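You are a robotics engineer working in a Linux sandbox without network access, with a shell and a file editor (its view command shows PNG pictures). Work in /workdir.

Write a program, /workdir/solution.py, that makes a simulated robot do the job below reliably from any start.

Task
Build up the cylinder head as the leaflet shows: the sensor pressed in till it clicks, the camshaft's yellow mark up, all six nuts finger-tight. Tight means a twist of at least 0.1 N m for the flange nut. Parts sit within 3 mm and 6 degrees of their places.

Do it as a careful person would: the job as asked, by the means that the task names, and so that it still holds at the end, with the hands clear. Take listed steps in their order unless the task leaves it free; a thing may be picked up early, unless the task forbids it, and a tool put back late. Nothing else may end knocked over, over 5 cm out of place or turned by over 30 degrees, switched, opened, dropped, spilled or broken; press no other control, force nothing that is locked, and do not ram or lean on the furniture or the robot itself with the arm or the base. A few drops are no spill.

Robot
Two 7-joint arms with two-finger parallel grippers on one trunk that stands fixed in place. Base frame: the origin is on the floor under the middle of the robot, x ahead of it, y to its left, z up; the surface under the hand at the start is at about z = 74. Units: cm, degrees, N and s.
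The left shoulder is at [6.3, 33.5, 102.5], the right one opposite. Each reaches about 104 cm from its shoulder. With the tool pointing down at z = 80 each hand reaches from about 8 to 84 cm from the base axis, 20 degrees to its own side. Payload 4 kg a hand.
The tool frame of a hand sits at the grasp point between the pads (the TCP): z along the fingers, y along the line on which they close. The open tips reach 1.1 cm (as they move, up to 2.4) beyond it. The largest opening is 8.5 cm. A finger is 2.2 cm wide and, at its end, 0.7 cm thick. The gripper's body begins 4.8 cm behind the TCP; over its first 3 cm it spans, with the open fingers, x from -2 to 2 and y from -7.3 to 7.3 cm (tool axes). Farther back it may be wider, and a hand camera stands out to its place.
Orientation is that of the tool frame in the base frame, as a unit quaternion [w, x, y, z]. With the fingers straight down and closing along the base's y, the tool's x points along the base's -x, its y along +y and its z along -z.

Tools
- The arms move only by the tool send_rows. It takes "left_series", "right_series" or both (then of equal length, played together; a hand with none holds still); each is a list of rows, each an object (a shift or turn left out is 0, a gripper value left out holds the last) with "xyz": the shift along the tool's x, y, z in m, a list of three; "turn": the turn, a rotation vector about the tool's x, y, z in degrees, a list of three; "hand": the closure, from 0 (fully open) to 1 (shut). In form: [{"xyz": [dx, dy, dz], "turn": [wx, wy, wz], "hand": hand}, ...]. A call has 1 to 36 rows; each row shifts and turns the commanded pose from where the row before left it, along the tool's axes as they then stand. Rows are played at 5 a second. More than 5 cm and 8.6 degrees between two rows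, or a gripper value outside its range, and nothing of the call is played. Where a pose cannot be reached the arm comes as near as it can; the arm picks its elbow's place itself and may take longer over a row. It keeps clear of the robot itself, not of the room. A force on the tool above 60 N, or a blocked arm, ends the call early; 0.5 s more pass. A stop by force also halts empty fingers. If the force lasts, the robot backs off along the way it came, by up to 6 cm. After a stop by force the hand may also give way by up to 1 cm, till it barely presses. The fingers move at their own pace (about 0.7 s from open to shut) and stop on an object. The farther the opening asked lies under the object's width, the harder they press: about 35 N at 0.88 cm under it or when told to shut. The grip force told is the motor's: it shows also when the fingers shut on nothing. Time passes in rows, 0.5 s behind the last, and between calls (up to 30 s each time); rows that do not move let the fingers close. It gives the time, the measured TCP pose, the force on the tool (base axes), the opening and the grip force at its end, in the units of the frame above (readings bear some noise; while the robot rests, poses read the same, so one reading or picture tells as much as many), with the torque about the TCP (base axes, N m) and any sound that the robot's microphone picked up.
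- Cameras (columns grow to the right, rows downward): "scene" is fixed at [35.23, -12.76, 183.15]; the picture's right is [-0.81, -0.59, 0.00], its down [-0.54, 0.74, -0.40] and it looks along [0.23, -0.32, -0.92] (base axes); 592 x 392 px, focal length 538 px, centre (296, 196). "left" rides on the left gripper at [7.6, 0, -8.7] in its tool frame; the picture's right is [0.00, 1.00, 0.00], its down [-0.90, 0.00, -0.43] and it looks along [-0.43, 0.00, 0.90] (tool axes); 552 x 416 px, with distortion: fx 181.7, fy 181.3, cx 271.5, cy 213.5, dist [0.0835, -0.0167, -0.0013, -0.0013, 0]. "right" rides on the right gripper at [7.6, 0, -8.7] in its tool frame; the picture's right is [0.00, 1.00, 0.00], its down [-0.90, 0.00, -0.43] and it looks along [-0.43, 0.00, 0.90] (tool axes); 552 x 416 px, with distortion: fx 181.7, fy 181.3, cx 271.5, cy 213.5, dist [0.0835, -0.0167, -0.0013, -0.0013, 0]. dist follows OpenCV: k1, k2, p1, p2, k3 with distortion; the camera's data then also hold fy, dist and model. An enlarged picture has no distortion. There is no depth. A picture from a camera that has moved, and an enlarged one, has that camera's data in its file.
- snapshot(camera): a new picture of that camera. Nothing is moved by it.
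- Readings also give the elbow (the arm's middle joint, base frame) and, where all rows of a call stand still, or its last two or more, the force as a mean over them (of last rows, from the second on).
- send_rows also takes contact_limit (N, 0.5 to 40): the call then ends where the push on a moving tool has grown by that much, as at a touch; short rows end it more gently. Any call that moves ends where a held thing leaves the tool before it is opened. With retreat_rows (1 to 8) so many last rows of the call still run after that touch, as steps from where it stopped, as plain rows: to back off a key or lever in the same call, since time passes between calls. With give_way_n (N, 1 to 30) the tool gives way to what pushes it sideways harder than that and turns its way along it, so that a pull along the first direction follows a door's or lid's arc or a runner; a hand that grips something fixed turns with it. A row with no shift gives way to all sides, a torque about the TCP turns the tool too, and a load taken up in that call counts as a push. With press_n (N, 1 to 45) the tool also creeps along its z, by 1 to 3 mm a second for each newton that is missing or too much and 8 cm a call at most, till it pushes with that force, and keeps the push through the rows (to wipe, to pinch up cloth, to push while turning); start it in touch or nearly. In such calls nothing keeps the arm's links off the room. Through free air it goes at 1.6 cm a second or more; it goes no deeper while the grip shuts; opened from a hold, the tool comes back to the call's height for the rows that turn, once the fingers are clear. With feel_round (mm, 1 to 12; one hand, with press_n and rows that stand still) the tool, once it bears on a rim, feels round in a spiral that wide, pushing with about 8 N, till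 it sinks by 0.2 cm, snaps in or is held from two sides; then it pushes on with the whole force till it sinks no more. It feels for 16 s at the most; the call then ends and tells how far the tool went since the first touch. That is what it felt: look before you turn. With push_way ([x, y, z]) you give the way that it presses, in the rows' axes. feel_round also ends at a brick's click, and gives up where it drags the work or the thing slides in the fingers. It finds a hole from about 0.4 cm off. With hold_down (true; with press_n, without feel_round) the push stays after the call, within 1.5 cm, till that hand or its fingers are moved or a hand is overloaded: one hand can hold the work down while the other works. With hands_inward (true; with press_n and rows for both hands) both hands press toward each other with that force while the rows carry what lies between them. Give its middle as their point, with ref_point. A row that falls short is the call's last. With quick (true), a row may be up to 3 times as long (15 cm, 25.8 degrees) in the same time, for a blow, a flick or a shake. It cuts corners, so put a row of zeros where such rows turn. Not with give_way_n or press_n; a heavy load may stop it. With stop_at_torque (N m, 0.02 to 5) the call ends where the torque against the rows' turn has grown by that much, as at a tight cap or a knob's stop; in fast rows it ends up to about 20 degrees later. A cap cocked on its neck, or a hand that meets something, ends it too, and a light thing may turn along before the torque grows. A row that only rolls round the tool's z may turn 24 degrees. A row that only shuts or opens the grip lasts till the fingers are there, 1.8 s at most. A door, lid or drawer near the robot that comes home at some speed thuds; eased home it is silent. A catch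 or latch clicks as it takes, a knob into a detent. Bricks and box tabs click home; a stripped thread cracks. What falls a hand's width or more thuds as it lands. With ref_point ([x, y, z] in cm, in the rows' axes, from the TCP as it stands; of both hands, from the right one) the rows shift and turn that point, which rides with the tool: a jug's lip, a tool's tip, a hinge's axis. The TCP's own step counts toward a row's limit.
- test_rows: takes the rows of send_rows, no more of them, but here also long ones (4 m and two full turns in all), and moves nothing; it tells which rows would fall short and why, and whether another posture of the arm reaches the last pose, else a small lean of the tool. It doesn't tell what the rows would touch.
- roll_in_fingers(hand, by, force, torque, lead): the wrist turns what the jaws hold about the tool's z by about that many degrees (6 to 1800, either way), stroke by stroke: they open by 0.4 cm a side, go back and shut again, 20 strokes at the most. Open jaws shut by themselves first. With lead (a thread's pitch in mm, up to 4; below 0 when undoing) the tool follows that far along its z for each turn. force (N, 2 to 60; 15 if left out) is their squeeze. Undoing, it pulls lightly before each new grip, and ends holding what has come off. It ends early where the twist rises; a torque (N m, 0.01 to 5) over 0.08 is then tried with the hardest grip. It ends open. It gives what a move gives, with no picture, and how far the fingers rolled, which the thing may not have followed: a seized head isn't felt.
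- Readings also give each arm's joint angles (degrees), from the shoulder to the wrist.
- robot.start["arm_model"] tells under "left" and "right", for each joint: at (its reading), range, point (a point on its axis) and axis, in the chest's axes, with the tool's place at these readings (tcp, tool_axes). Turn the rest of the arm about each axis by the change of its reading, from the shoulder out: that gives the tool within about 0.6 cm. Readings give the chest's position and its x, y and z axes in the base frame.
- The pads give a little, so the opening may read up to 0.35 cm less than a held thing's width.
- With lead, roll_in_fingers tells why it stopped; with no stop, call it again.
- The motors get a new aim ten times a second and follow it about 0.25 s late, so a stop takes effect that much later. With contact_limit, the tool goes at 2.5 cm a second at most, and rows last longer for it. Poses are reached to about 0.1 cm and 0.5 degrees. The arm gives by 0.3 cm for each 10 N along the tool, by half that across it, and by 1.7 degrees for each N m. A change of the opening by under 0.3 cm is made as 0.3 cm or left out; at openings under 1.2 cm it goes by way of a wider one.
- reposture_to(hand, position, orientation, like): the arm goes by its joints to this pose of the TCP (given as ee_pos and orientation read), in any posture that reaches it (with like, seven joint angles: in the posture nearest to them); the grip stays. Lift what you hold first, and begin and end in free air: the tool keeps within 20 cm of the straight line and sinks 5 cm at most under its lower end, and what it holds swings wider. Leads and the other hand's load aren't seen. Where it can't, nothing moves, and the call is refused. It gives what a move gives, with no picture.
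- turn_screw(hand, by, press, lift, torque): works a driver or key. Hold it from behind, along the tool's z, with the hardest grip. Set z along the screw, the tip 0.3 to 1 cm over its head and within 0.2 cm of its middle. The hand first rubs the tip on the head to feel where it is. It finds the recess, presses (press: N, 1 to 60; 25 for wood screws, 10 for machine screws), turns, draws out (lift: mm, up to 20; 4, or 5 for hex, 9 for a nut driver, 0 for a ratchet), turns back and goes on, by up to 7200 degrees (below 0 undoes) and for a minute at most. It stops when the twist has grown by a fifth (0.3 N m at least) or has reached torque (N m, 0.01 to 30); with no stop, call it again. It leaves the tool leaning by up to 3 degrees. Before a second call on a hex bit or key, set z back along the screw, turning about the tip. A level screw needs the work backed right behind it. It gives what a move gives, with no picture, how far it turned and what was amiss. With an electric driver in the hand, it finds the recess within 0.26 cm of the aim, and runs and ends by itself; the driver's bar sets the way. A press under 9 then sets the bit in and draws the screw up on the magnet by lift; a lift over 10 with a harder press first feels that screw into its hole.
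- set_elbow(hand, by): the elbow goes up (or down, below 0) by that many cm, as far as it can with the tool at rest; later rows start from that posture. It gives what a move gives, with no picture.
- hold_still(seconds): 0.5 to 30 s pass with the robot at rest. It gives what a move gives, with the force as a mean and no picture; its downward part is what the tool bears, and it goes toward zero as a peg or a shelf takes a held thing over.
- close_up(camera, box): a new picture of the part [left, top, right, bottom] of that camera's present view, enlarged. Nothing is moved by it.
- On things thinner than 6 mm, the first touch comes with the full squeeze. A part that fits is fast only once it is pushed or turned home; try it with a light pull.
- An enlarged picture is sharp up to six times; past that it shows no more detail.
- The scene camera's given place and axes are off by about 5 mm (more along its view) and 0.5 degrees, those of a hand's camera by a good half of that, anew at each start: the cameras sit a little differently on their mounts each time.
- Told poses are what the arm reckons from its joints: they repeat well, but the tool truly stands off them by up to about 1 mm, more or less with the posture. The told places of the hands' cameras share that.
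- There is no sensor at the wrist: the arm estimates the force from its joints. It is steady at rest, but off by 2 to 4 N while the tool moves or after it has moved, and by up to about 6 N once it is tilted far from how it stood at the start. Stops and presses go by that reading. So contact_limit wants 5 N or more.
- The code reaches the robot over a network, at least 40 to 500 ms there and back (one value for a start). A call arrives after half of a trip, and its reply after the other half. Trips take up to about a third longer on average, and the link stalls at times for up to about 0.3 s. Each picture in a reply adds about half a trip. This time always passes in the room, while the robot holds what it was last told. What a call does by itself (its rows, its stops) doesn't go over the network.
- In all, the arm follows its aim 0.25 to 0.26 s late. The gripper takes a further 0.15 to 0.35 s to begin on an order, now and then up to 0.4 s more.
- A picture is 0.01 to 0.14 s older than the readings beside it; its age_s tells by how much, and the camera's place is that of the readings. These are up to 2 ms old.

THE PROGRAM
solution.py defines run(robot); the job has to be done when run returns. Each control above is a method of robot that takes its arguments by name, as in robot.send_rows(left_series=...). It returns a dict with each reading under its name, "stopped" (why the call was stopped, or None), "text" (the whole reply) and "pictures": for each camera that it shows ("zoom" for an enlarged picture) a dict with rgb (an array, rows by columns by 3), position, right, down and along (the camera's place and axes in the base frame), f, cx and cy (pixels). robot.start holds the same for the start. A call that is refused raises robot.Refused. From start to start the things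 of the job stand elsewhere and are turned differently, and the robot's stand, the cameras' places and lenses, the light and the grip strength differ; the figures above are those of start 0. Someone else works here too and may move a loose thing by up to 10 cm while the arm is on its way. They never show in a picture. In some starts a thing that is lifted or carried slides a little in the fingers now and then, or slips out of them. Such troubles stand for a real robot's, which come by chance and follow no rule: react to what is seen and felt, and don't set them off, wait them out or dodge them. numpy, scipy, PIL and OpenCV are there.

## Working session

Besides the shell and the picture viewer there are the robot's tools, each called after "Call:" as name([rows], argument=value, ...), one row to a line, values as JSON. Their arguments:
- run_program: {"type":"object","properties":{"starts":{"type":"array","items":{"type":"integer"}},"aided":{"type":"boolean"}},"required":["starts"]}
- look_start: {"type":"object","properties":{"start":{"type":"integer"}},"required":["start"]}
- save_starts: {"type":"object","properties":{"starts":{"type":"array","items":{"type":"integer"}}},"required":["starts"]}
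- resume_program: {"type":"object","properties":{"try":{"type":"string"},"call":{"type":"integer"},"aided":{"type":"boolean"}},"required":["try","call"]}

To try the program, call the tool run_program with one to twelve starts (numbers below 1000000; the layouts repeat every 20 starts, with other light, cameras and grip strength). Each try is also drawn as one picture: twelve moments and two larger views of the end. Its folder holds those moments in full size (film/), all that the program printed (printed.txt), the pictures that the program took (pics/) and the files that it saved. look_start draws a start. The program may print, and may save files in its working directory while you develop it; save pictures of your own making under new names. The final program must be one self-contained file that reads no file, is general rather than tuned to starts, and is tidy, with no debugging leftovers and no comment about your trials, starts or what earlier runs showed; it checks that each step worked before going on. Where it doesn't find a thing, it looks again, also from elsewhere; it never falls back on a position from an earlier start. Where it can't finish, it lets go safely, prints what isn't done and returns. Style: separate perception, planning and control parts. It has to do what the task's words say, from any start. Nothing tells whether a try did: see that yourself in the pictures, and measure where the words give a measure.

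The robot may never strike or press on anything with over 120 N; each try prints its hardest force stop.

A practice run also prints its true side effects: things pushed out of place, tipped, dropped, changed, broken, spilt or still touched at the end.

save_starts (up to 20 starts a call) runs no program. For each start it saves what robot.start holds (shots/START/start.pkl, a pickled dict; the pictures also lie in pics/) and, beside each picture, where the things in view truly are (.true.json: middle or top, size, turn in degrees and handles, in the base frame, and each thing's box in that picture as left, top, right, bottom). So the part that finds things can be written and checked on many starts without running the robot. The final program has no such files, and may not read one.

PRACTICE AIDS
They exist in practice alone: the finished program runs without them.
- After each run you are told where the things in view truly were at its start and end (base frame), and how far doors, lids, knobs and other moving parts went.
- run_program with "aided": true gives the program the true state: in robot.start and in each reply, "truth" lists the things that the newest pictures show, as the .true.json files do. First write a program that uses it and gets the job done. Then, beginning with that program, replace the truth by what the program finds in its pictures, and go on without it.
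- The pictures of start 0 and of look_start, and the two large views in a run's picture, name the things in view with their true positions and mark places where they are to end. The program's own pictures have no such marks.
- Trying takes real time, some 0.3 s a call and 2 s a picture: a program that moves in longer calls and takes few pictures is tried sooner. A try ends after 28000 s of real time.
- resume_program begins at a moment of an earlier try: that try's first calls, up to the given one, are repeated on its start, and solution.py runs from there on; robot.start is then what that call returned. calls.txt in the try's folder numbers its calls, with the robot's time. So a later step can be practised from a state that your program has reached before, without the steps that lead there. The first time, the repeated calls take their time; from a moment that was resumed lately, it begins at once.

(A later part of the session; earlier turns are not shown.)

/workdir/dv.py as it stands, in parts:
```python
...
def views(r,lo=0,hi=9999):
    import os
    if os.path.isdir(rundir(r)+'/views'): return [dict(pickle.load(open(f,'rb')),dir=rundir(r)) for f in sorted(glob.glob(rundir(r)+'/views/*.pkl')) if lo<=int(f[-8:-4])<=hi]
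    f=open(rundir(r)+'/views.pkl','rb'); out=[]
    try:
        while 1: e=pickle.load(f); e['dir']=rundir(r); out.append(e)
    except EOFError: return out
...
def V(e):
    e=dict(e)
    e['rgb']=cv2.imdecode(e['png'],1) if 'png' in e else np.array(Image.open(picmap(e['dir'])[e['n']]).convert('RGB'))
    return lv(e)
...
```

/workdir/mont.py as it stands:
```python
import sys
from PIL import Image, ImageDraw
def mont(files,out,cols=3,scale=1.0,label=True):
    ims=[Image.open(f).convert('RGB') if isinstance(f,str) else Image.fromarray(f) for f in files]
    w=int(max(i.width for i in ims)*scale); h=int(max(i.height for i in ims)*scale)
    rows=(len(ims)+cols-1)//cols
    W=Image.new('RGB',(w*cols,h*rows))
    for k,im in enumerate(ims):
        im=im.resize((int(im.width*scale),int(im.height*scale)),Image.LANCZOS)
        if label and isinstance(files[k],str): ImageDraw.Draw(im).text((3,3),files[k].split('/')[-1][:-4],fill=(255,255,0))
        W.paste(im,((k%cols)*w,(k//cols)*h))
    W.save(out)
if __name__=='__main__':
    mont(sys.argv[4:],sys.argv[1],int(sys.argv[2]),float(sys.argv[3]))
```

```bash
cd /workdir; cat src/00_geometry.py src/10_models.py
```

```text
"""Builds up a cylinder head: lash adjusters, roller followers, sensor, camshaft, caps, nuts.

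Units are cm, degrees, N and s. Poses are 4 x 4 matrices.
The file has five parts: geometry, models, perception, planning and control.
"""
from collections import Counter
from copy import copy
from dataclasses import dataclass
from functools import cached_property, lru_cache
from itertools import product
from operator import itemgetter

import cv2
import numpy as np
from scipy import fft
from scipy.spatial.transform import Rotation

# ======================================================================================
# Geometry
# ======================================================================================

X, Y, Z = np.eye(3)


def unit(v):
    v = np.asarray(v, float)
    return v / (np.linalg.norm(v, axis=-1, keepdims=True) + 1e-12)


def pose_of(rotation=np.eye(3), position=(0, 0, 0)):
    pose = np.eye(4)
    pose[:3, :3], pose[:3, 3] = rotation, position
    return pose


def shift(x=0.0, y=0.0, z=0.0):
    return pose_of(position=(x, y, z))


def turn(axis, angle):
    return pose_of(cv2.Rodrigues(unit(axis) * np.radians(angle))[0])


def nudge(step):
    """The pose made of a shift step[:3] and a rotation vector step[3:]."""
    return pose_of(cv2.Rodrigues(np.radians(np.asarray(step[3:], float)))[0], step[:3])


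def inverse(pose):
    back = pose[:3, :3].T
    return pose_of(back, -back @ pose[:3, 3])


def carry(pose, points):
    return np.asarray(points, float) @ pose[:3, :3].T + pose[:3, 3]


def moved(pose, offset):
    """The pose shifted by an offset that is given in the outer frame."""
    return pose_of(pose[:3, :3], pose[:3, 3] + offset)


def step_between(a, b):
    """Shift and rotation vector that lead from pose a to pose b, in a's axes."""
    change = inverse(a) @ b
    return np.r_[change[:3, 3], Rotation.from_matrix(change[:3, :3]).as_rotvec(degrees=True)]


def gap_between(a, b):
    """Distance and angle between two poses."""
    step = step_between(a, b)
    return np.linalg.norm(step[:3]), np.linalg.norm(step[3:])


def angle_between(a, b):
    return np.degrees(np.arccos(np.clip(np.sum(unit(a) * unit(b), -1), -1, 1)))


def angle_about(axis, a, b):
    """The signed angle from a to b, seen along the axis."""
    a, b = a - axis * (a @ axis), b - axis * (b @ axis)
    return np.degrees(np.arctan2(np.linalg.det([a, b, axis]), a @ b))


def aligning(a, b):
    """The smallest rotation that turns direction a into direction b."""
    axis = np.cross(a, b)
    if np.linalg.norm(axis) < 1e-9:
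        axis = np.cross(a, X if abs(unit(a)[0]) < 0.9 else Y)
    return turn(axis, angle_between(a, b))


def wrapped(angle, period=360.0):
    return (angle + period / 2) % period - period / 2


def heading(direction):
    return np.degrees(np.arctan2(direction[1], direction[0]))


def pointing_down(position, yaw):
    """The tool pose with the fingers straight down and the camera on the side of yaw."""
    return moved(turn(Z, yaw) @ turn(X, 180), position)


# ======================================================================================
# Models: the shapes of the parts, the fixtures and the gripper
# ======================================================================================
#
# A body is a set of convex prisms and an outline. Each row of an outline is one sample of
# an edge: its point (3), its tangent (3), the radius of the cylinder whose flank it stands
# for (0 for a sharp edge) and how deep it lies sunk in a hole.

MATERIALS = ("bench", "wood", "plate", "alloy", "steel", "dark", "brass", "blue", "paper")
ROUND = 12
NO_EDGES = np.zeros((0, 8))


def lifted(flat, height, axis):
    """Points of a cross-section, put at a height along one of the axes."""
    flat = np.atleast_2d(np.asarray(flat, float))
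    return np.roll(np.c_[np.full(len(flat), float(height)), flat], axis, axis=1)


def polygon(corners, radius, centre=(0, 0), arc=None):
    angles = np.radians(np.linspace(*(arc or (0, 360)), corners, endpoint=bool(arc)))
    return centre + radius * np.c_[np.cos(angles), np.sin(angles)]


def line(a, b, flank=0.0):
    a, b = np.asarray(a, float), np.asarray(b, float)
    count = int(np.ceil(7 * np.linalg.norm(b - a) ** 0.6))
    along = (np.arange(count)[:, None] + 0.5) / count
    return np.c_[a + along * (b - a), np.tile([*unit(b - a), flank, 0.0], (count, 1))]


def path(*points):
    return np.vstack([line(a, b) for a, b in zip(points, points[1:])])


def loop(section, height, axis=2):
    points = lifted(section, height, axis)
    return path(*points, points[0])


def ring(radius, height, axis=2, centre=(0, 0), arc=(0, 360), sunk=0.0):
    count = int(np.ceil(30 * radius ** 0.6 * (arc[1] - arc[0]) / 360))
    angles = np.radians(arc[0] + (arc[1] - arc[0]) * (np.arange(count) + 0.5) / count)
    spokes = np.c_[np.cos(angles), np.sin(angles)]
    return np.c_[lifted(centre + radius * spokes, height, axis),
                 lifted(spokes[:, ::-1] * [-1, 1], 0, axis), np.tile([0.0, sunk], (count, 1))]


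@dataclass
class Body:
    corners: np.ndarray     # prisms x 2 ROUND x 3
    planes: np.ndarray      # prisms x (ROUND + 2) x 4; inside, normal . point + offset < 0
    materials: np.ndarray
    outline: np.ndarray

    def at(self, pose):
        outline = self.outline.copy()
        outline[:, :3] = carry(pose, outline[:, :3])
        outline[:, 3:6] = outline[:, 3:6] @ pose[:3, :3].T
        return Body(carry(pose, self.corners), self.planes @ inverse(pose), self.materials, outline)

    def with_edges(self, *edges):
        return Body(self.corners, self.planes, self.materials, np.vstack([self.outline, *edges]))

    def plain(self):
        """The same prisms without an outline."""
        return Body(self.corners, self.planes, self.materials, NO_EDGES)

    def outlined_above(self, height):
        return self.plain().with_edges(self.outline[self.outline[:, 2] > height])

    def only(self, chosen):
        return Body(self.corners[chosen], self.planes[chosen], self.materials[chosen], NO_EDGES)

    @property
    def points(self):
        return self.corners.reshape(-1, 3)

    def skin(self, spacing):
        """Points that cover the prisms' surfaces."""
        def steps(length):
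            return np.linspace(0, 1, int(np.ceil(length / spacing)) + 1)

        points = []
        for corners in self.corners:
            low, rise = corners[:ROUND], corners[ROUND] - corners[0]
            rim = np.vstack([a + np.outer(steps(np.linalg.norm(b - a)), b - a) for a, b in zip(low, np.roll(low, -1, 0))])
            spokes = rim - rim.mean(0)
            end = np.vstack([rim - part * spokes for part in steps(np.linalg.norm(spokes, axis=1).min())])
            points += [*(rim + part * rise for part in steps(np.linalg.norm(rise))), end, end + rise]
        points = np.vstack(points)
        points = points[~self.contains(points, -0.05)]
        return points[np.sort(np.unique(np.round(points / spacing * 2), return_index=True, axis=0)[1])]

    def contains(self, points, margin):
        """Whether each point lies in one of the prisms, or within the margin of one."""
        heights = np.float32(points) @ np.float32(self.planes[..., :3].reshape(-1, 3).T)
        heights = heights.reshape(*heights.shape[:-1], *self.planes.shape[:2]) + np.float32(self.planes[..., 3])
        return heights.max(-1).min(-1) < margin

    def crossings(self, starts, directions, shrink=0.0):
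        """How far along each ray it enters and leaves each prism (rays x prisms)."""
        flat = self.planes.reshape(-1, 4).astype(np.float32)
        shape = (-1, *self.planes.shape[:2])
        height = (np.float32(starts) @ flat[:, :3].T + flat[:, 3] + shrink).reshape(shape)
        rate = (np.float32(directions) @ flat[:, :3].T).reshape(shape)
        reach = -height / np.where(np.abs(rate) < 1e-6, np.float32(1e-6), rate)
        enters = rate <= -1e-6
        return np.where(enters, reach, -np.inf).max(2), np.where(enters, np.inf, reach).min(2)


def join(*bodies):
    return Body(*(np.concatenate([getattr(body, name) for body in bodies])
                  for name in ("corners", "planes", "materials", "outline")))


def prism(material, section, low, high, axis=2):
    """A convex cross-section, drawn out along one of the axes."""
    section = np.asarray(section, float)
    sides = np.roll(section, -1, 0) - section
    normals = unit(sides[:, ::-1] * [1, -1])
    normals *= np.sign(np.sum(normals * (section - section.mean(0)), 1))[:, None]
    order = np.minimum(np.arange(ROUND), len(section) - 1)
    walls = np.c_[lifted(normals, 0, axis), -np.sum(normals * section, 1)][order]
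    planes = np.vstack([walls, [*np.eye(3)[axis], -high], [*-np.eye(3)[axis], low]])
    ends = lifted(section, low, axis), lifted(section, high, axis)
    outline = np.vstack([loop(section, low, axis), loop(section, high, axis), *map(line, *ends)])
    return Body(np.vstack([end[order] for end in ends])[None], planes[None],
                np.array([MATERIALS.index(material)]), outline)


def rectangle(a, b):
    return [(a[0], b[0]), (a[1], b[0]), (a[1], b[1]), (a[0], b[1])]


def box(material, x, y, z):
    return prism(material, rectangle(x, y), *z)


def cylinder(material, radius, low, high, axis=2, centre=(0, 0)):
    ends = lifted(centre, low, axis)[0], lifted(centre, high, axis)[0]
    return prism(material, polygon(ROUND, radius, centre), low, high, axis).plain().with_edges(
        ring(radius, low, axis, centre), ring(radius, high, axis, centre),
        line(*ends, radius), line(*ends, -radius))


def bar(material, a, b, radius, across):
    """A link with blunt ends from a to b in the y-z plane."""
    along = unit(np.subtract(b, a)) * radius
    side = along[::-1] * [1, -1]
    section = [a + side, b + side, b + along + side / 2, b + along - side / 2,
               b - side, a - side, a - along - side / 2, a - along + side / 2]
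    return prism(material, section, -across, across, 0).plain()


def socket(radius, top, centre=(0, 0)):
    """The dark mouth of a hole."""
    return cylinder("dark", radius, top - 0.01, top, centre=centre).plain().with_edges(
        ring(radius, top, centre=centre))


def both(half):
    return -half, half


# --- The head. Its x runs along the camshaft, its y to the back; z is zero on the bench.

VALVE_X = (-7.0, -3.5, 3.5, 7.0)
TOWER_X = (-10.5, 0.0, 10.5)
BORE_Y, STUD_Y = -2.2, 2.4
BOSS = (8.8, 4.6)
PLATE_TOP, DECK, RAIL_TOP, BOSS_TOP, CAM_AXIS, STUD_TOP = 0.8, 6.2, 7.2, 8.4, 11.3, 14.25
REST_AXIS = 4.1


def head_body():
    pieces = [box("plate", both(15.9), both(7.2), (0, PLATE_TOP)),
              box("alloy", both(12.4), both(6.0), (PLATE_TOP, DECK)).plain(),
              box("alloy", both(9.35), (-3.2, -1.2), (DECK, RAIL_TOP)),
              cylinder("alloy", 1.0, DECK, BOSS_TOP, centre=BOSS)]
    edges = [loop(rectangle(both(12.4), both(6.0)), 7.0), ring(0.72, BOSS_TOP, centre=BOSS),
             loop(rectangle(both(11.8), both(5.4)), 7.0)]
    for side in (-1, 1):
        pieces += [box("alloy", both(12.4), sorted((5.4 * side, 6.0 * side)), (DECK, 7.0)).plain(),
                   box("alloy", sorted((11.8 * side, 12.4 * side)), both(6.0), (DECK, 7.0)).plain()]
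        pieces += [cylinder("alloy", 0.8, PLATE_TOP, 1.5, centre=(x, 5.8 * side)).plain()
                   for x in both(14.3)]
    for x in (*both(8.0), *both(2.25)):
        pieces.append(cylinder("dark", 0.38, -7.3, -6.0, 1, (3.45, x)).plain())
    for x in VALVE_X:
        valve = (x, -BORE_Y)
        pieces += [cylinder("dark", 1.15, DECK, 7.7, centre=valve).plain(),
                   cylinder("alloy", 1.25, 7.7, 7.9, centre=valve).plain(),
                   cylinder("alloy", 0.3, 7.9, 8.55, centre=valve).plain()]
        edges += [ring(1.25, 7.9, centre=valve), ring(0.3, 8.55, centre=valve),
                  ring(0.74, RAIL_TOP, centre=(x, BORE_Y)),
                  ring(0.62, RAIL_TOP - 0.2, centre=(x, BORE_Y), sunk=0.4)]
    for x in TOWER_X:
        faces = (x - 0.9, x + 0.9)
        pieces.append(box("alloy", faces, both(3.27), (DECK, CAM_AXIS - 1.225)).plain())
        edges += [ring(1.225, face, 0, (0, CAM_AXIS), arc=(180, 360)) for face in faces]
        for side in (-1, 1):
            post = sorted((1.225 * side, 3.27 * side))
            pieces += [box("alloy", faces, post, (CAM_AXIS - 1.225, CAM_AXIS)).plain(),
                       cylinder("dark", 0.4, CAM_AXIS, STUD_TOP, centre=(x, STUD_Y * side))]
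            edges += [loop(rectangle(faces, post), CAM_AXIS)]
            edges += [line((face, 3.27 * side, DECK), (face, 3.27 * side, CAM_AXIS)) for face in faces]
    return join(*pieces).with_edges(*edges)


def rest_body():
    pieces = [box("wood", both(11.75), both(2.6), (0, 0.65))]
    for x in (-10.5, 10.5):
        for side in (-1, 1):
            jaw = np.array([(0, 0.65), (2.6, 0.65), (2.6, 4.4), (2.0, 4.4), (0, 2.4)]) * (side, 1)
            pieces.append(prism("wood", jaw, x - 0.7, x + 0.7, 0).plain().with_edges(
                *(path(*lifted(jaw[1:], face, 0)) for face in (x - 0.7, x + 0.7)),
                *map(line, lifted(jaw[2:4], x - 0.7, 0), lifted(jaw[2:4], x + 0.7, 0))))
    return join(*pieces)


def tray_body():
    return join(box("wood", both(8.5), both(7.0), (0, 0.85)), box("wood", both(8.0), (3.3, 6.3), (0.85, 2.2)),
                *(socket(0.655, 2.2, (x, 4.8)) for x in (-6, -2, 2, 6)))


def block_body():
    return join(box("wood", both(2.2), both(2.2), (0, 2.1)), socket(0.76, 2.1))


def leaflet_body():
    return box("paper", both(21.0), (0, 0.4), (0.7, 30.4)).at(turn(X, -30))


# --- The parts, each upright as it sits in the head.

def adjuster_body():
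    return join(cylinder("steel", 0.6, 0.1, 1.18), cylinder("dark", 0.6, 1.18, 1.475).plain(),
                cylinder("steel", 0.6, 1.475, 2.9), cylinder("steel", 0.45, 2.9, 3.41),
                cylinder("steel", 0.29, 3.41, 3.6).plain()).with_edges(ring(0.29, 3.6))


def follower_body():
    cheek = [(-1.32, 0), (2.93, 0), (2.93, 0.79), (0.88, 1.37), (-1.32, 1.37)]
    pieces = [box("dark", both(0.7), (-2.93, -1.32), (0, 0.88)).plain(),
              box("dark", both(0.5), (1.2, 2.85), (0.3, 0.72)).plain(),
              cylinder("steel", 0.84, -0.46, 0.46, 0, (0, 0.885)),
              cylinder("brass", 0.6, 0.88, 1.2, centre=(0, -2.15)).plain(),
              cylinder("brass", 0.38, 1.2, 1.45, centre=(0, -2.15)).plain()]
    edges = [ring(0.6, 1.0, centre=(0, -2.15)), line((-0.5, 1.2, 0.72), (0.5, 1.2, 0.72))]
    edges += [line((-0.7, y, z), (0.7, y, z)) for y, z in ((-2.93, 0), (-2.93, 0.88), (2.9, 0.75))]
    for side in (-1, 1):
        pieces.append(prism("dark", cheek, *sorted((0.5 * side, 0.7 * side)), 0).plain())
        edges += [loop([(-2.93, 0), *cheek[1:], (-1.32, 0.88), (-2.93, 0.88)], 0.7 * side, 0),
                  path(*lifted(cheek[2:], 0.5 * side, 0)), ring(0.3, 0.7 * side, 0, (0, 0.885))]
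    return join(*pieces).with_edges(*edges)


def sensor_body():
    return join(cylinder("dark", 0.69, -1.45, 0), cylinder("dark", 0.936, 0, 2.48),
                cylinder("blue", 0.643, 2.48, 3.56), cylinder("dark", 0.555, -1.62, -1.45).plain()
                ).with_edges(ring(0.555, -1.62), ring(0.69, -0.56), ring(0.69, -0.77))


LOBE_BASE, LOBE_NOSE, LOBE_THROW, LOBE_HALF_WIDTH = 1.295, 0.975, 0.91, 0.555
LOBE_ANGLES = (29, 145, 170, 5)


def lobe_body(x):
    """A cam whose nose points along y."""
    flank = np.degrees(np.arccos((LOBE_BASE - LOBE_NOSE) / LOBE_THROW))
    arcs = ((LOBE_NOSE, (LOBE_THROW, 0), both(flank)), (LOBE_BASE, (0, 0), (flank, 360 - flank)))
    section = np.vstack([polygon(count, radius, centre, arc) for count, (radius, centre, arc) in zip((4, 8), arcs)])
    faces = x - LOBE_HALF_WIDTH, x + LOBE_HALF_WIDTH
    edges = [line(*lifted(section[ends], face, 0)) for face in faces for ends in ([3, 4], [-1, 0])]
    for radius, centre, arc in arcs:
        edges += [ring(radius, face, 0, centre, arc) for face in faces]
        edges += [line((faces[0], *centre), (faces[1], *centre), side) for side in both(radius)]
    return prism("alloy", section, *faces, 0).plain().with_edges(*edges)


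def camshaft_body():
    pieces = [cylinder("dark", 3.15, -13.85, -13.44, 0).plain(),
              cylinder("alloy", 0.9, -14.4, -13.85, 0).plain(),
              box("brass", (-14.02, -13.42), both(0.41), (1.7, 3.28))]
    bands = [(x - 0.98, x + 0.98, 1.2) for x in TOWER_X] + [(-1.39, -1.17, 1.55), (1.17, 1.39, 1.55)]
    pieces += [cylinder("alloy", radius, low, high, 0) for low, high, radius in bands]
    pieces += [lobe_body(x).at(turn(X, angle)) for x, angle in zip(VALVE_X, LOBE_ANGLES)]
    ends = [-13.44, 11.96, *np.ravel(np.array(bands)[:, :2]), *np.add.outer(VALVE_X, both(LOBE_HALF_WIDTH)).flat]
    pieces += [cylinder("dark", 0.94, low, high, 0) for low, high in np.sort(ends).reshape(-1, 2) if high - low > 0.3]
    return join(*pieces)


def cap_body():
    pieces = [box("alloy", both(0.885), span, (low, 1.8)).plain()
              for span, low in (((-3.265, -1.1), 0), (both(1.1), 1.1), ((1.1, 3.265), 0))]
    edges = [loop(rectangle(both(0.885), both(3.265)), 1.8)]
    for side in (-1, 1):
        foot = lifted(rectangle(both(0.885), (1.225 * side, 3.265 * side)), 0, 2)
        edges += [path(*foot, foot[0]), *(line(corner, corner + 1.8 * Z) for corner in foot[2:]),
                  ring(1.225, 0.885 * side, 0, arc=(0, 180), sunk=0.3),
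                  *(ring(0.45, z, centre=(0, STUD_Y * side)) for z in (0, 1.8))]
    return join(*pieces).with_edges(*edges)


def nut_body():
    flats, top = polygon(6, 0.74), polygon(6, 0.705)
    return join(cylinder("brass", 0.845, 0, 0.19), prism("brass", top, 0.19, 1.1).plain()).with_edges(
        loop(flats, 0.19), *map(line, lifted(flats, 0.19, 2), lifted(flats, 1.05, 2)), loop(top, 1.1),
        ring(0.43, 0), ring(0.46, 1.1))


# --- The gripper, in the tool frame.

FULL_OPENING = 8.52
PAD_LENGTH, PAD_HALF_WIDTH = 3.75, 1.1
CAMERA_MOUNT = shift(7.66, 0, -8.7) @ turn(Y, -25.48) @ turn(Z, 90)


def fingertip(opening):
    """How far the fingertips reach beyond the TCP."""
    return np.sqrt(5.73 ** 2 - (opening / 2 - 0.55) ** 2) - 3.275


def fingers(opening):
    half, tip = opening / 2, fingertip(opening)
    knuckle = np.array([half + 2.5, tip - 5.05])
    driver = np.array([5.7, -6.55]) + np.array([0.5, -2.15]) * opening / FULL_OPENING
    finger = join(
        box("dark", both(PAD_HALF_WIDTH), (half, half + 0.7), (tip - PAD_LENGTH, tip)),
        prism("dark", [(half + 0.7, tip - 0.65), (half + 1.3, tip - 0.95),
                       (half + 1.4, tip - 4.4), (half + 0.7, tip - 4.4)], -0.7, 0.7, 0),
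        bar("dark", np.array([half + 0.75, tip - 4.4]), knuckle, 0.6, 1.4),
        bar("dark", knuckle, driver, 0.6, 1.4),
        bar("dark", driver, np.array([3.05, -9.0]), 0.6, 1.4),
        bar("dark", np.array([1.3, -7.7]), np.array([half + 0.75, tip - 4.4]), 0.6, 1.9))
    return join(finger, finger.at(turn(Z, 180)))


PALM = join(box("dark", both(1.1), both(1.55), (-5.7, -4.8)), box("dark", both(2.0), both(2.6), (-7.3, -5.65)))
WRIST = join(box("dark", both(3.0), both(3.8), (-10.0, -7.3)), cylinder("dark", 3.9, -14.0, -10.0),
             box("dark", (-5.4, -2.9), both(1.5), (-11.9, -8.3)),
             box("dark", (3.0, 9.8), both(1.3), (-11.5, -8.3)),
             box("dark", (0, 8.0), both(4.7), (-16.7, -13.8)), cylinder("dark", 4.4, -24.0, -14.0),
             cylinder("dark", 6.0, -37.0, -24.0))


def gripper_marks():
    """The edges of the wide open gripper that its own camera sees."""
    half = np.vstack([
        line((1.1, 4.929, -2.5), (1.1, 4.929, 0.5)), line((1.1, 4.415, -2.5), (1.1, 4.415, 0.5)),
        line((1.1, 4.48, 0.785), (1.1, 4.86, 0.785)), line((1.1, 4.48, -2.631), (1.1, 4.86, -2.631)),
        line((-1.1, 4.272, -2.4), (-1.1, 4.272, 0.5)), line((-0.7, 4.272, 1.126), (0.7, 4.272, 1.126)),
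        path((1.052, 0, -5.062), (1.052, 0.786, -4.851), (1.052, 1.533, -4.851), (1.052, 1.533, -5.1)),
        ring(0.117, 1.716, 0, (3.07, -5.671))])
    return PALM.only([]).with_edges(half, half * [1, -1, 1, 1, -1, 1, 1, 1])


class Relief:
    """The heights of the tops of things, on a level grid whose corner is the frame."""

    def __init__(self, frame, cell, heights):
        self.frame, self.cell, self.heights = frame, cell, heights
        self.to_cells = np.float32(inverse(frame)[:2] / cell)
        self.widenings = {}

    def cells(self, points):
        return np.float32(points) @ self.to_cells[:, :3].T + self.to_cells[:, 3]

    def points(self, cells):
        return carry(self.frame, lifted(np.multiply(cells, self.cell), 0, 2))

    def raised_by(self, *bodies):
        heights = self.heights.copy()
        for body in bodies:
            cells = self.cells(body.corners)
            lows = np.maximum(np.int32(cells.min(1)), 0)
            highs = np.minimum(np.int32(cells.max(1)) + 2, heights.shape[::-1])
            for index in np.flatnonzero(np.all(highs > lows, 1)):
                area = tuple(slice(low, high) for low, high in zip(lows[index], highs[index]))[::-1]
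                starts = self.points(np.mgrid[area][::-1].reshape(2, -1).T) * [1, 1, 0]
                enter, leave = body.only([index]).crossings(starts, [Z], -0.03)
                tops = np.where(leave > enter, leave - 0.03, 0).reshape(heights[area].shape)
                heights[area] = np.maximum(heights[area], tops)
        return Relief(self.frame, self.cell, heights)

    def hollowed(self, body):
        """The relief without what reaches up into the body from below."""
        covered = Relief(self.frame, self.cell, 0 * self.heights).raised_by(body).heights > 0
        return Relief(self.frame, self.cell, np.minimum(
            self.heights, np.where(covered, body.points[:, 2].min(), np.inf), dtype=np.float32))

    def around(self, point, half):
        """The square part that reaches that far from the point."""
        corner, size = np.round(self.cells(point) - half / self.cell), int(2 * half / self.cell)
        heights = cv2.warpAffine(self.heights, np.c_[np.eye(2), -corner], (size, size),
                                 flags=cv2.INTER_NEAREST, borderMode=cv2.BORDER_REPLICATE)
        return Relief(self.frame @ shift(*corner * self.cell), self.cell, heights)

    def coarser(self, factor):
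        heights = cv2.dilate(self.heights, np.ones((factor | 1,) * 2, np.uint8))
        return Relief(self.frame, self.cell * factor, heights[::factor, ::factor].copy())

    def widened(self, margin):
        if margin not in self.widenings:
            change = cv2.dilate if margin > 0 else cv2.erode
            self.widenings[margin] = Relief(self.frame, self.cell, change(self.heights, disc(abs(margin) / self.cell)))
        return self.widenings[margin]

    def clearance(self, poses, points):
        """For each pose, how far the lowest of the points that it carries stays above the tops."""
        points = np.float32(np.c_[points, np.ones(len(points))].T)
        least = [np.zeros(0)]
        for start in range(0, len(poses), 200):
            some = np.float32(poses[start:start + 200])
            columns, rows = ((axis @ some) @ points for axis in self.to_cells)
            tops = cv2.remap(self.heights, columns, rows, cv2.INTER_NEAREST, borderMode=cv2.BORDER_REPLICATE)
            least.append((some[:, 2] @ points - tops).min(1))
        return np.concatenate(least)


def disc(radius):
    size = 2 * int(round(radius)) + 1
    return cv2.getStructuringElement(cv2.MORPH_ELLIPSE, (size, size))
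```

```bash
cd /workdir; cat c4.py c11.py; for d in runs/028*; do echo $d; grep -E "TRUTH|DROP" $d/log.txt | cut -c1-330; done
```

```text
from dv import *
L=views(sys.argv[1]); W=[e for e in L if e['tag'][0]=='sweep' and e['f']<330]
print([(e['n'],round(e['f'])) for e in L])
ims=[]
for i in map(int,sys.argv[2:]):
    e=[e for e in L if e['n']==i][0]; im=(255*(V(e).rgb/255.)**.7).astype(np.uint8); cv2.putText(im,str(i),(5,20),0,.7,(255,255,0),2); ims.append(im)
while len(ims)%3: ims.append(ims[0]*0)
Image.fromarray(np.vstack([np.hstack(ims[i:i+3]) for i in range(0,len(ims),3)])).save('v/m.png')
from dv import *
run=sys.argv[1]; ims=[]
for n in map(int,sys.argv[2:]):
    e=views(run,n,n)[0]; v=V(e); sc=scene_of(e['scene']); B=[t.body for t in sc.things() if t.kind not in(HEAD,LEAFLET)]
    if e['load']: B.append(thing(e['load']).body.at(e['pose']))
    im=over(v,B,1,[HEAD.body.at(sc.head.pose)],r=.5); cv2.putText(im,str(n),(5,20),0,.7,(255,255,0),2); ims.append(im)
while len(ims)%3: ims.append(ims[0]*0)
Image.fromarray(np.vstack([np.hstack(ims[i:i+3]) for i in range(0,len(ims),3)])).save('v/m.png')
runs/028_start10
[  44   48.0] TRUTH []
[  53   63.7] DROP adjuster [-10.5, -2.68, 16.5]
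[  59   72.0] TRUTH []
[  68   89.4] DROP nut [1.85, 4.99, 16.5]
[  74   96.5] TRUTH [('ge nut', [-1.01, 4.32, 6.7], 180)]
[  83  112.6] DROP follower [7.25, 4.75, 16.5]
[  89  120.2] TRUTH [('ge nut', [-1.01, 4.32, 6.7], 180)]
[  98  136.1] DROP follower [-9.03, 0.83, 16.5]
[ 105  145.6] TRUTH [('llower', [-4.76, -2.26, 7.9], 90), ('ge nut', [-1.01, 4.32, 6.7], 180)]
[ 114  160.9] DROP cap [-9.02, 1.63, 16.5]
[ 120  169.1] TRUTH [('llower', [-4.76, -2.26, 7.9], 90), ('ge nut', [-1.01, 4.32, 6.7], 180)]
[ 131  196.2] DROP adjuster [7.9, -3.67, 16.5]
[ 139  217.6] TRUTH [('llower', [-4.76, -2.26, 7.9], 90), ('juster', [7.82, -3.67, 7.6], 58), ('ge nut', [-1.01, 4.32, 6.7], 180)]
runs/028_start11
[  46   83.6] TRUTH []
[  55  101.8] DROP cap [-3.48, -1.57, 16.5]
[  61  110.1] TRUTH []
[  70  127.3] DROP nut [10.55, 1.19, 16.5]
[  76  135.6] TRUTH []
[  85  152.8] DROP nut [8.91, -1.19, 16.5]
[  91  160.8] TRUTH []
[ 101  183.9] DROP follower [4.11, -3.96, 16.5]
[ 107  192.6] TRUTH []
[ 118  220.3] DROP follower [-2.89, -4.55, 16.5]
[ 124  230.3] TRUTH [('llower', [-1.34, -4.47, 6.9], 90)]
[ 133  247.2] DROP adjuster [-0.51, 0.77, 16.5]
[ 139  256.4] TRUTH [('juster', [-4.34, -0.17, 6.8], 90), ('llower', [-1.34, -4.47, 6.9], 90)]
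runs/028_start14
[  34   54.1] TRUTH [('juster', [9.44, 8.55, 1.8], 0)]
[  43   73.6] DROP follower [4.16, -3.16, 16.5]
[  49   84.6] TRUTH [('juster', [9.44, 8.55, 1.8], 0), ('llower', [4.56, -1.99, 8.1], 0)]
[  58  105.5] DROP follower [-3.85, 4.09, 16.5]
[  64  116.3] TRUTH [('juster', [9.44, 8.55, 1.8], 0), ('llower', [4.56, -1.99, 8.1], 0)]
[  73  136.4] DROP nut [-0.65, -4.03, 16.5]
[  79  145.3] TRUTH [('juster', [9.44, 8.55, 1.8], 0), ('llower', [4.56, -1.99, 8.1], 0)]
[  99  186.5] DROP cap [2.75, -0.25, 16.5]
[ 105  195.9] TRUTH [('juster', [9.44, 8.55, 1.8], 0), ('llower', [5.69, -2.13, 8.1], 0), ('ng cap', [2.79, -2.91, 8.1], 87)]
[ 114  215.0] DROP adjuster [-4.31, -0.44, 16.5]
[ 120  224.6] TRUTH [('juster', [-3.5, -0.01, 6.8], 90), ('juster', [9.44, 8.55, 1.8], 0), ('llower', [5.69, -2.13, 8.1], 0), ('ng cap', [2.79, -2.91, 8.1], 87)]
runs/028_start16
[  62   86.9] TRUTH [('juster', [-3.85, -7.03, 2.6], 0), ('llower', [-16.64, -5.24, 1.5], 14)]
[  71  103.5] DROP adjuster [3.77, 1.19, 16.5]
[  77  112.3] TRUTH [('juster', [4.58, -0.61, 7.6], 59), ('juster', [-3.85, -7.03, 2.6], 0), ('llower', [-16.64, -5.24, 1.5], 14)]
[  86  128.4] DROP nut [-5.12, 1.88, 16.5]
[  92  136.0] TRUTH [('juster', [4.58, -0.61, 7.6], 59), ('juster', [-3.85, -7.03, 2.6], 0), ('llower', [-16.64, -5.24, 1.5], 14)]
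[ 101  152.6] DROP adjuster [5.3, 2.14, 16.5]
[ 107  161.3] TRUTH [('juster', [6.56, 0.37, 6.8], 90), ('juster', [4.01, 0.09, 6.8], 90), ('juster', [-3.85, -7.03, 2.6], 0), ('llower', [-16.64, -5.24, 1.5], 14)]
[ 116  180.1] DROP follower [0.99, 2.68, 16.5]
[ 122  188.2] TRUTH [('juster', [6.56, 0.37, 6.8], 90), ('juster', [4.01, 0.09, 6.8], 90), ('juster', [-3.85, -7.03, 2.6], 0), ('llower', [-16.64, -5.24, 1.5], 14)]
[ 131  207.1] DROP follower [-5.67, 3.7, 16.5]
[ 137  215.7] TRUTH [('juster', [6.56, 0.37, 6.8], 90), ('juster', [4.01, 0.09, 6.8], 90), ('juster', [-3.85, -7.03, 2.6], 0), ('llower', [-16.64, -5.24, 1.5], 14)]
[ 146  232.4] DROP nut [6.99, 4.66, 16.5]
[ 152  240.0] TRUTH [('juster', [6.56, 0.37, 6.8], 90), ('juster', [4.01, 0.09, 6.8], 90), ('juster', [-3.85, -7.03, 2.6], 0), ('llower', [-16.64, -5.24, 1.5], 14), ('ge nut', [3.1, 4.41, 6.8], 0)]
runs/028_start3
[  35   58.4] TRUTH []
[  44   74.9] DROP nut [10.85, -0.22, 16.5]
[  50   82.2] TRUTH []
[  59  102.1] DROP follower [0.5, 0.05, 16.5]
[  65  111.5] TRUTH [('llower', [2.16, 0.12, 7.6], 84)]
[  75  133.9] DROP follower [-0.7, -4.6, 16.5]
[  81  142.7] TRUTH [('llower', [2.16, 0.12, 7.6], 84)]
[  90  160.0] DROP adjuster [9.9, -2.38, 16.5]
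[  97  169.5] TRUTH [('juster', [7.25, -4.69, 6.8], 90), ('llower', [2.16, 0.12, 7.6], 84)]
[ 108  195.1] DROP cap [7.55, -4.79, 16.5]
[ 114  202.5] TRUTH [('juster', [7.25, -4.69, 6.8], 90), ('llower', [2.16, 0.12, 7.6], 84)]
[ 123  219.8] DROP nut [8.75, -4.41, 16.5]
[ 129  227.4] TRUTH [('juster', [7.25, -4.39, 6.8], 90), ('llower', [2.16, 0.12, 7.6], 84), ('ge nut', [5.16, -2.19, 8.0], 102)]
runs/028_start8
[  45   65.2] TRUTH [('llower', [-16.84, -4.48, 1.5], 14)]
[  54   85.5] DROP cap [-5.54, 4.04, 16.5]
[  60   94.8] TRUTH [('llower', [-16.84, -4.48, 1.5], 14)]
[  69  115.8] DROP nut [3.71, -2.77, 16.5]
[  75  124.1] TRUTH [('llower', [-16.84, -4.48, 1.5], 14), ('ge nut', [2.88, -4.38, 7.0], 102)]
[ 108  191.6] DROP adjuster [-5.34, -1.57, 16.5]
[ 114  201.2] TRUTH [('llower', [-16.77, -4.12, 1.5], 14), ('ge nut', [2.88, -4.38, 7.0], 102)]
[ 123  225.8] DROP follower [-1.95, 0.86, 16.5]
[ 129  235.1] TRUTH [('llower', [-16.77, -4.12, 1.5], 14), ('llower', [-5.4, 0.91, 8.3], 28), ('ge nut', [2.88, -4.38, 7.0], 102)]
```

```bash
cd /workdir; export OMP_NUM_THREADS=1 OPENBLAS_NUM_THREADS=1; cat > e1.py <<'E'
from dv import *
ims=[]
for r in (10,11,14,16,3,8):
    L=[e for e in views(f'028_start{r}') if e['tag'][0]=='shots']
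    print(r,[e['n'] for e in L])
    for e in L[-2:]:
        im=(255*(V(e).rgb/255.)**.8).astype(np.uint8); cv2.putText(im,f"{r}:{e['n']}",(5,20),0,.7,(255,255,0),2); ims.append(im)
Image.fromarray(np.vstack([np.hstack(ims[i:i+3]) for i in range(0,len(ims),3)])).save('v/m.png')
E
python e1.py
```

```text
10 [42, 44, 57, 59, 72, 74, 87, 89, 103, 105, 118, 120, 137, 139]
11 [44, 46, 59, 61, 74, 76, 89, 91, 105, 107, 122, 124, 137, 139]
14 [32, 34, 47, 49, 62, 64, 77, 79, 103, 105, 118, 120]
16 [60, 62, 75, 77, 90, 92, 105, 107, 120, 122, 135, 137, 150, 152]
3 [33, 35, 48, 50, 63, 65, 79, 81, 95, 97, 112, 114, 127, 129]
8 [43, 45, 58, 60, 73, 75, 112, 114, 127, 129]
```

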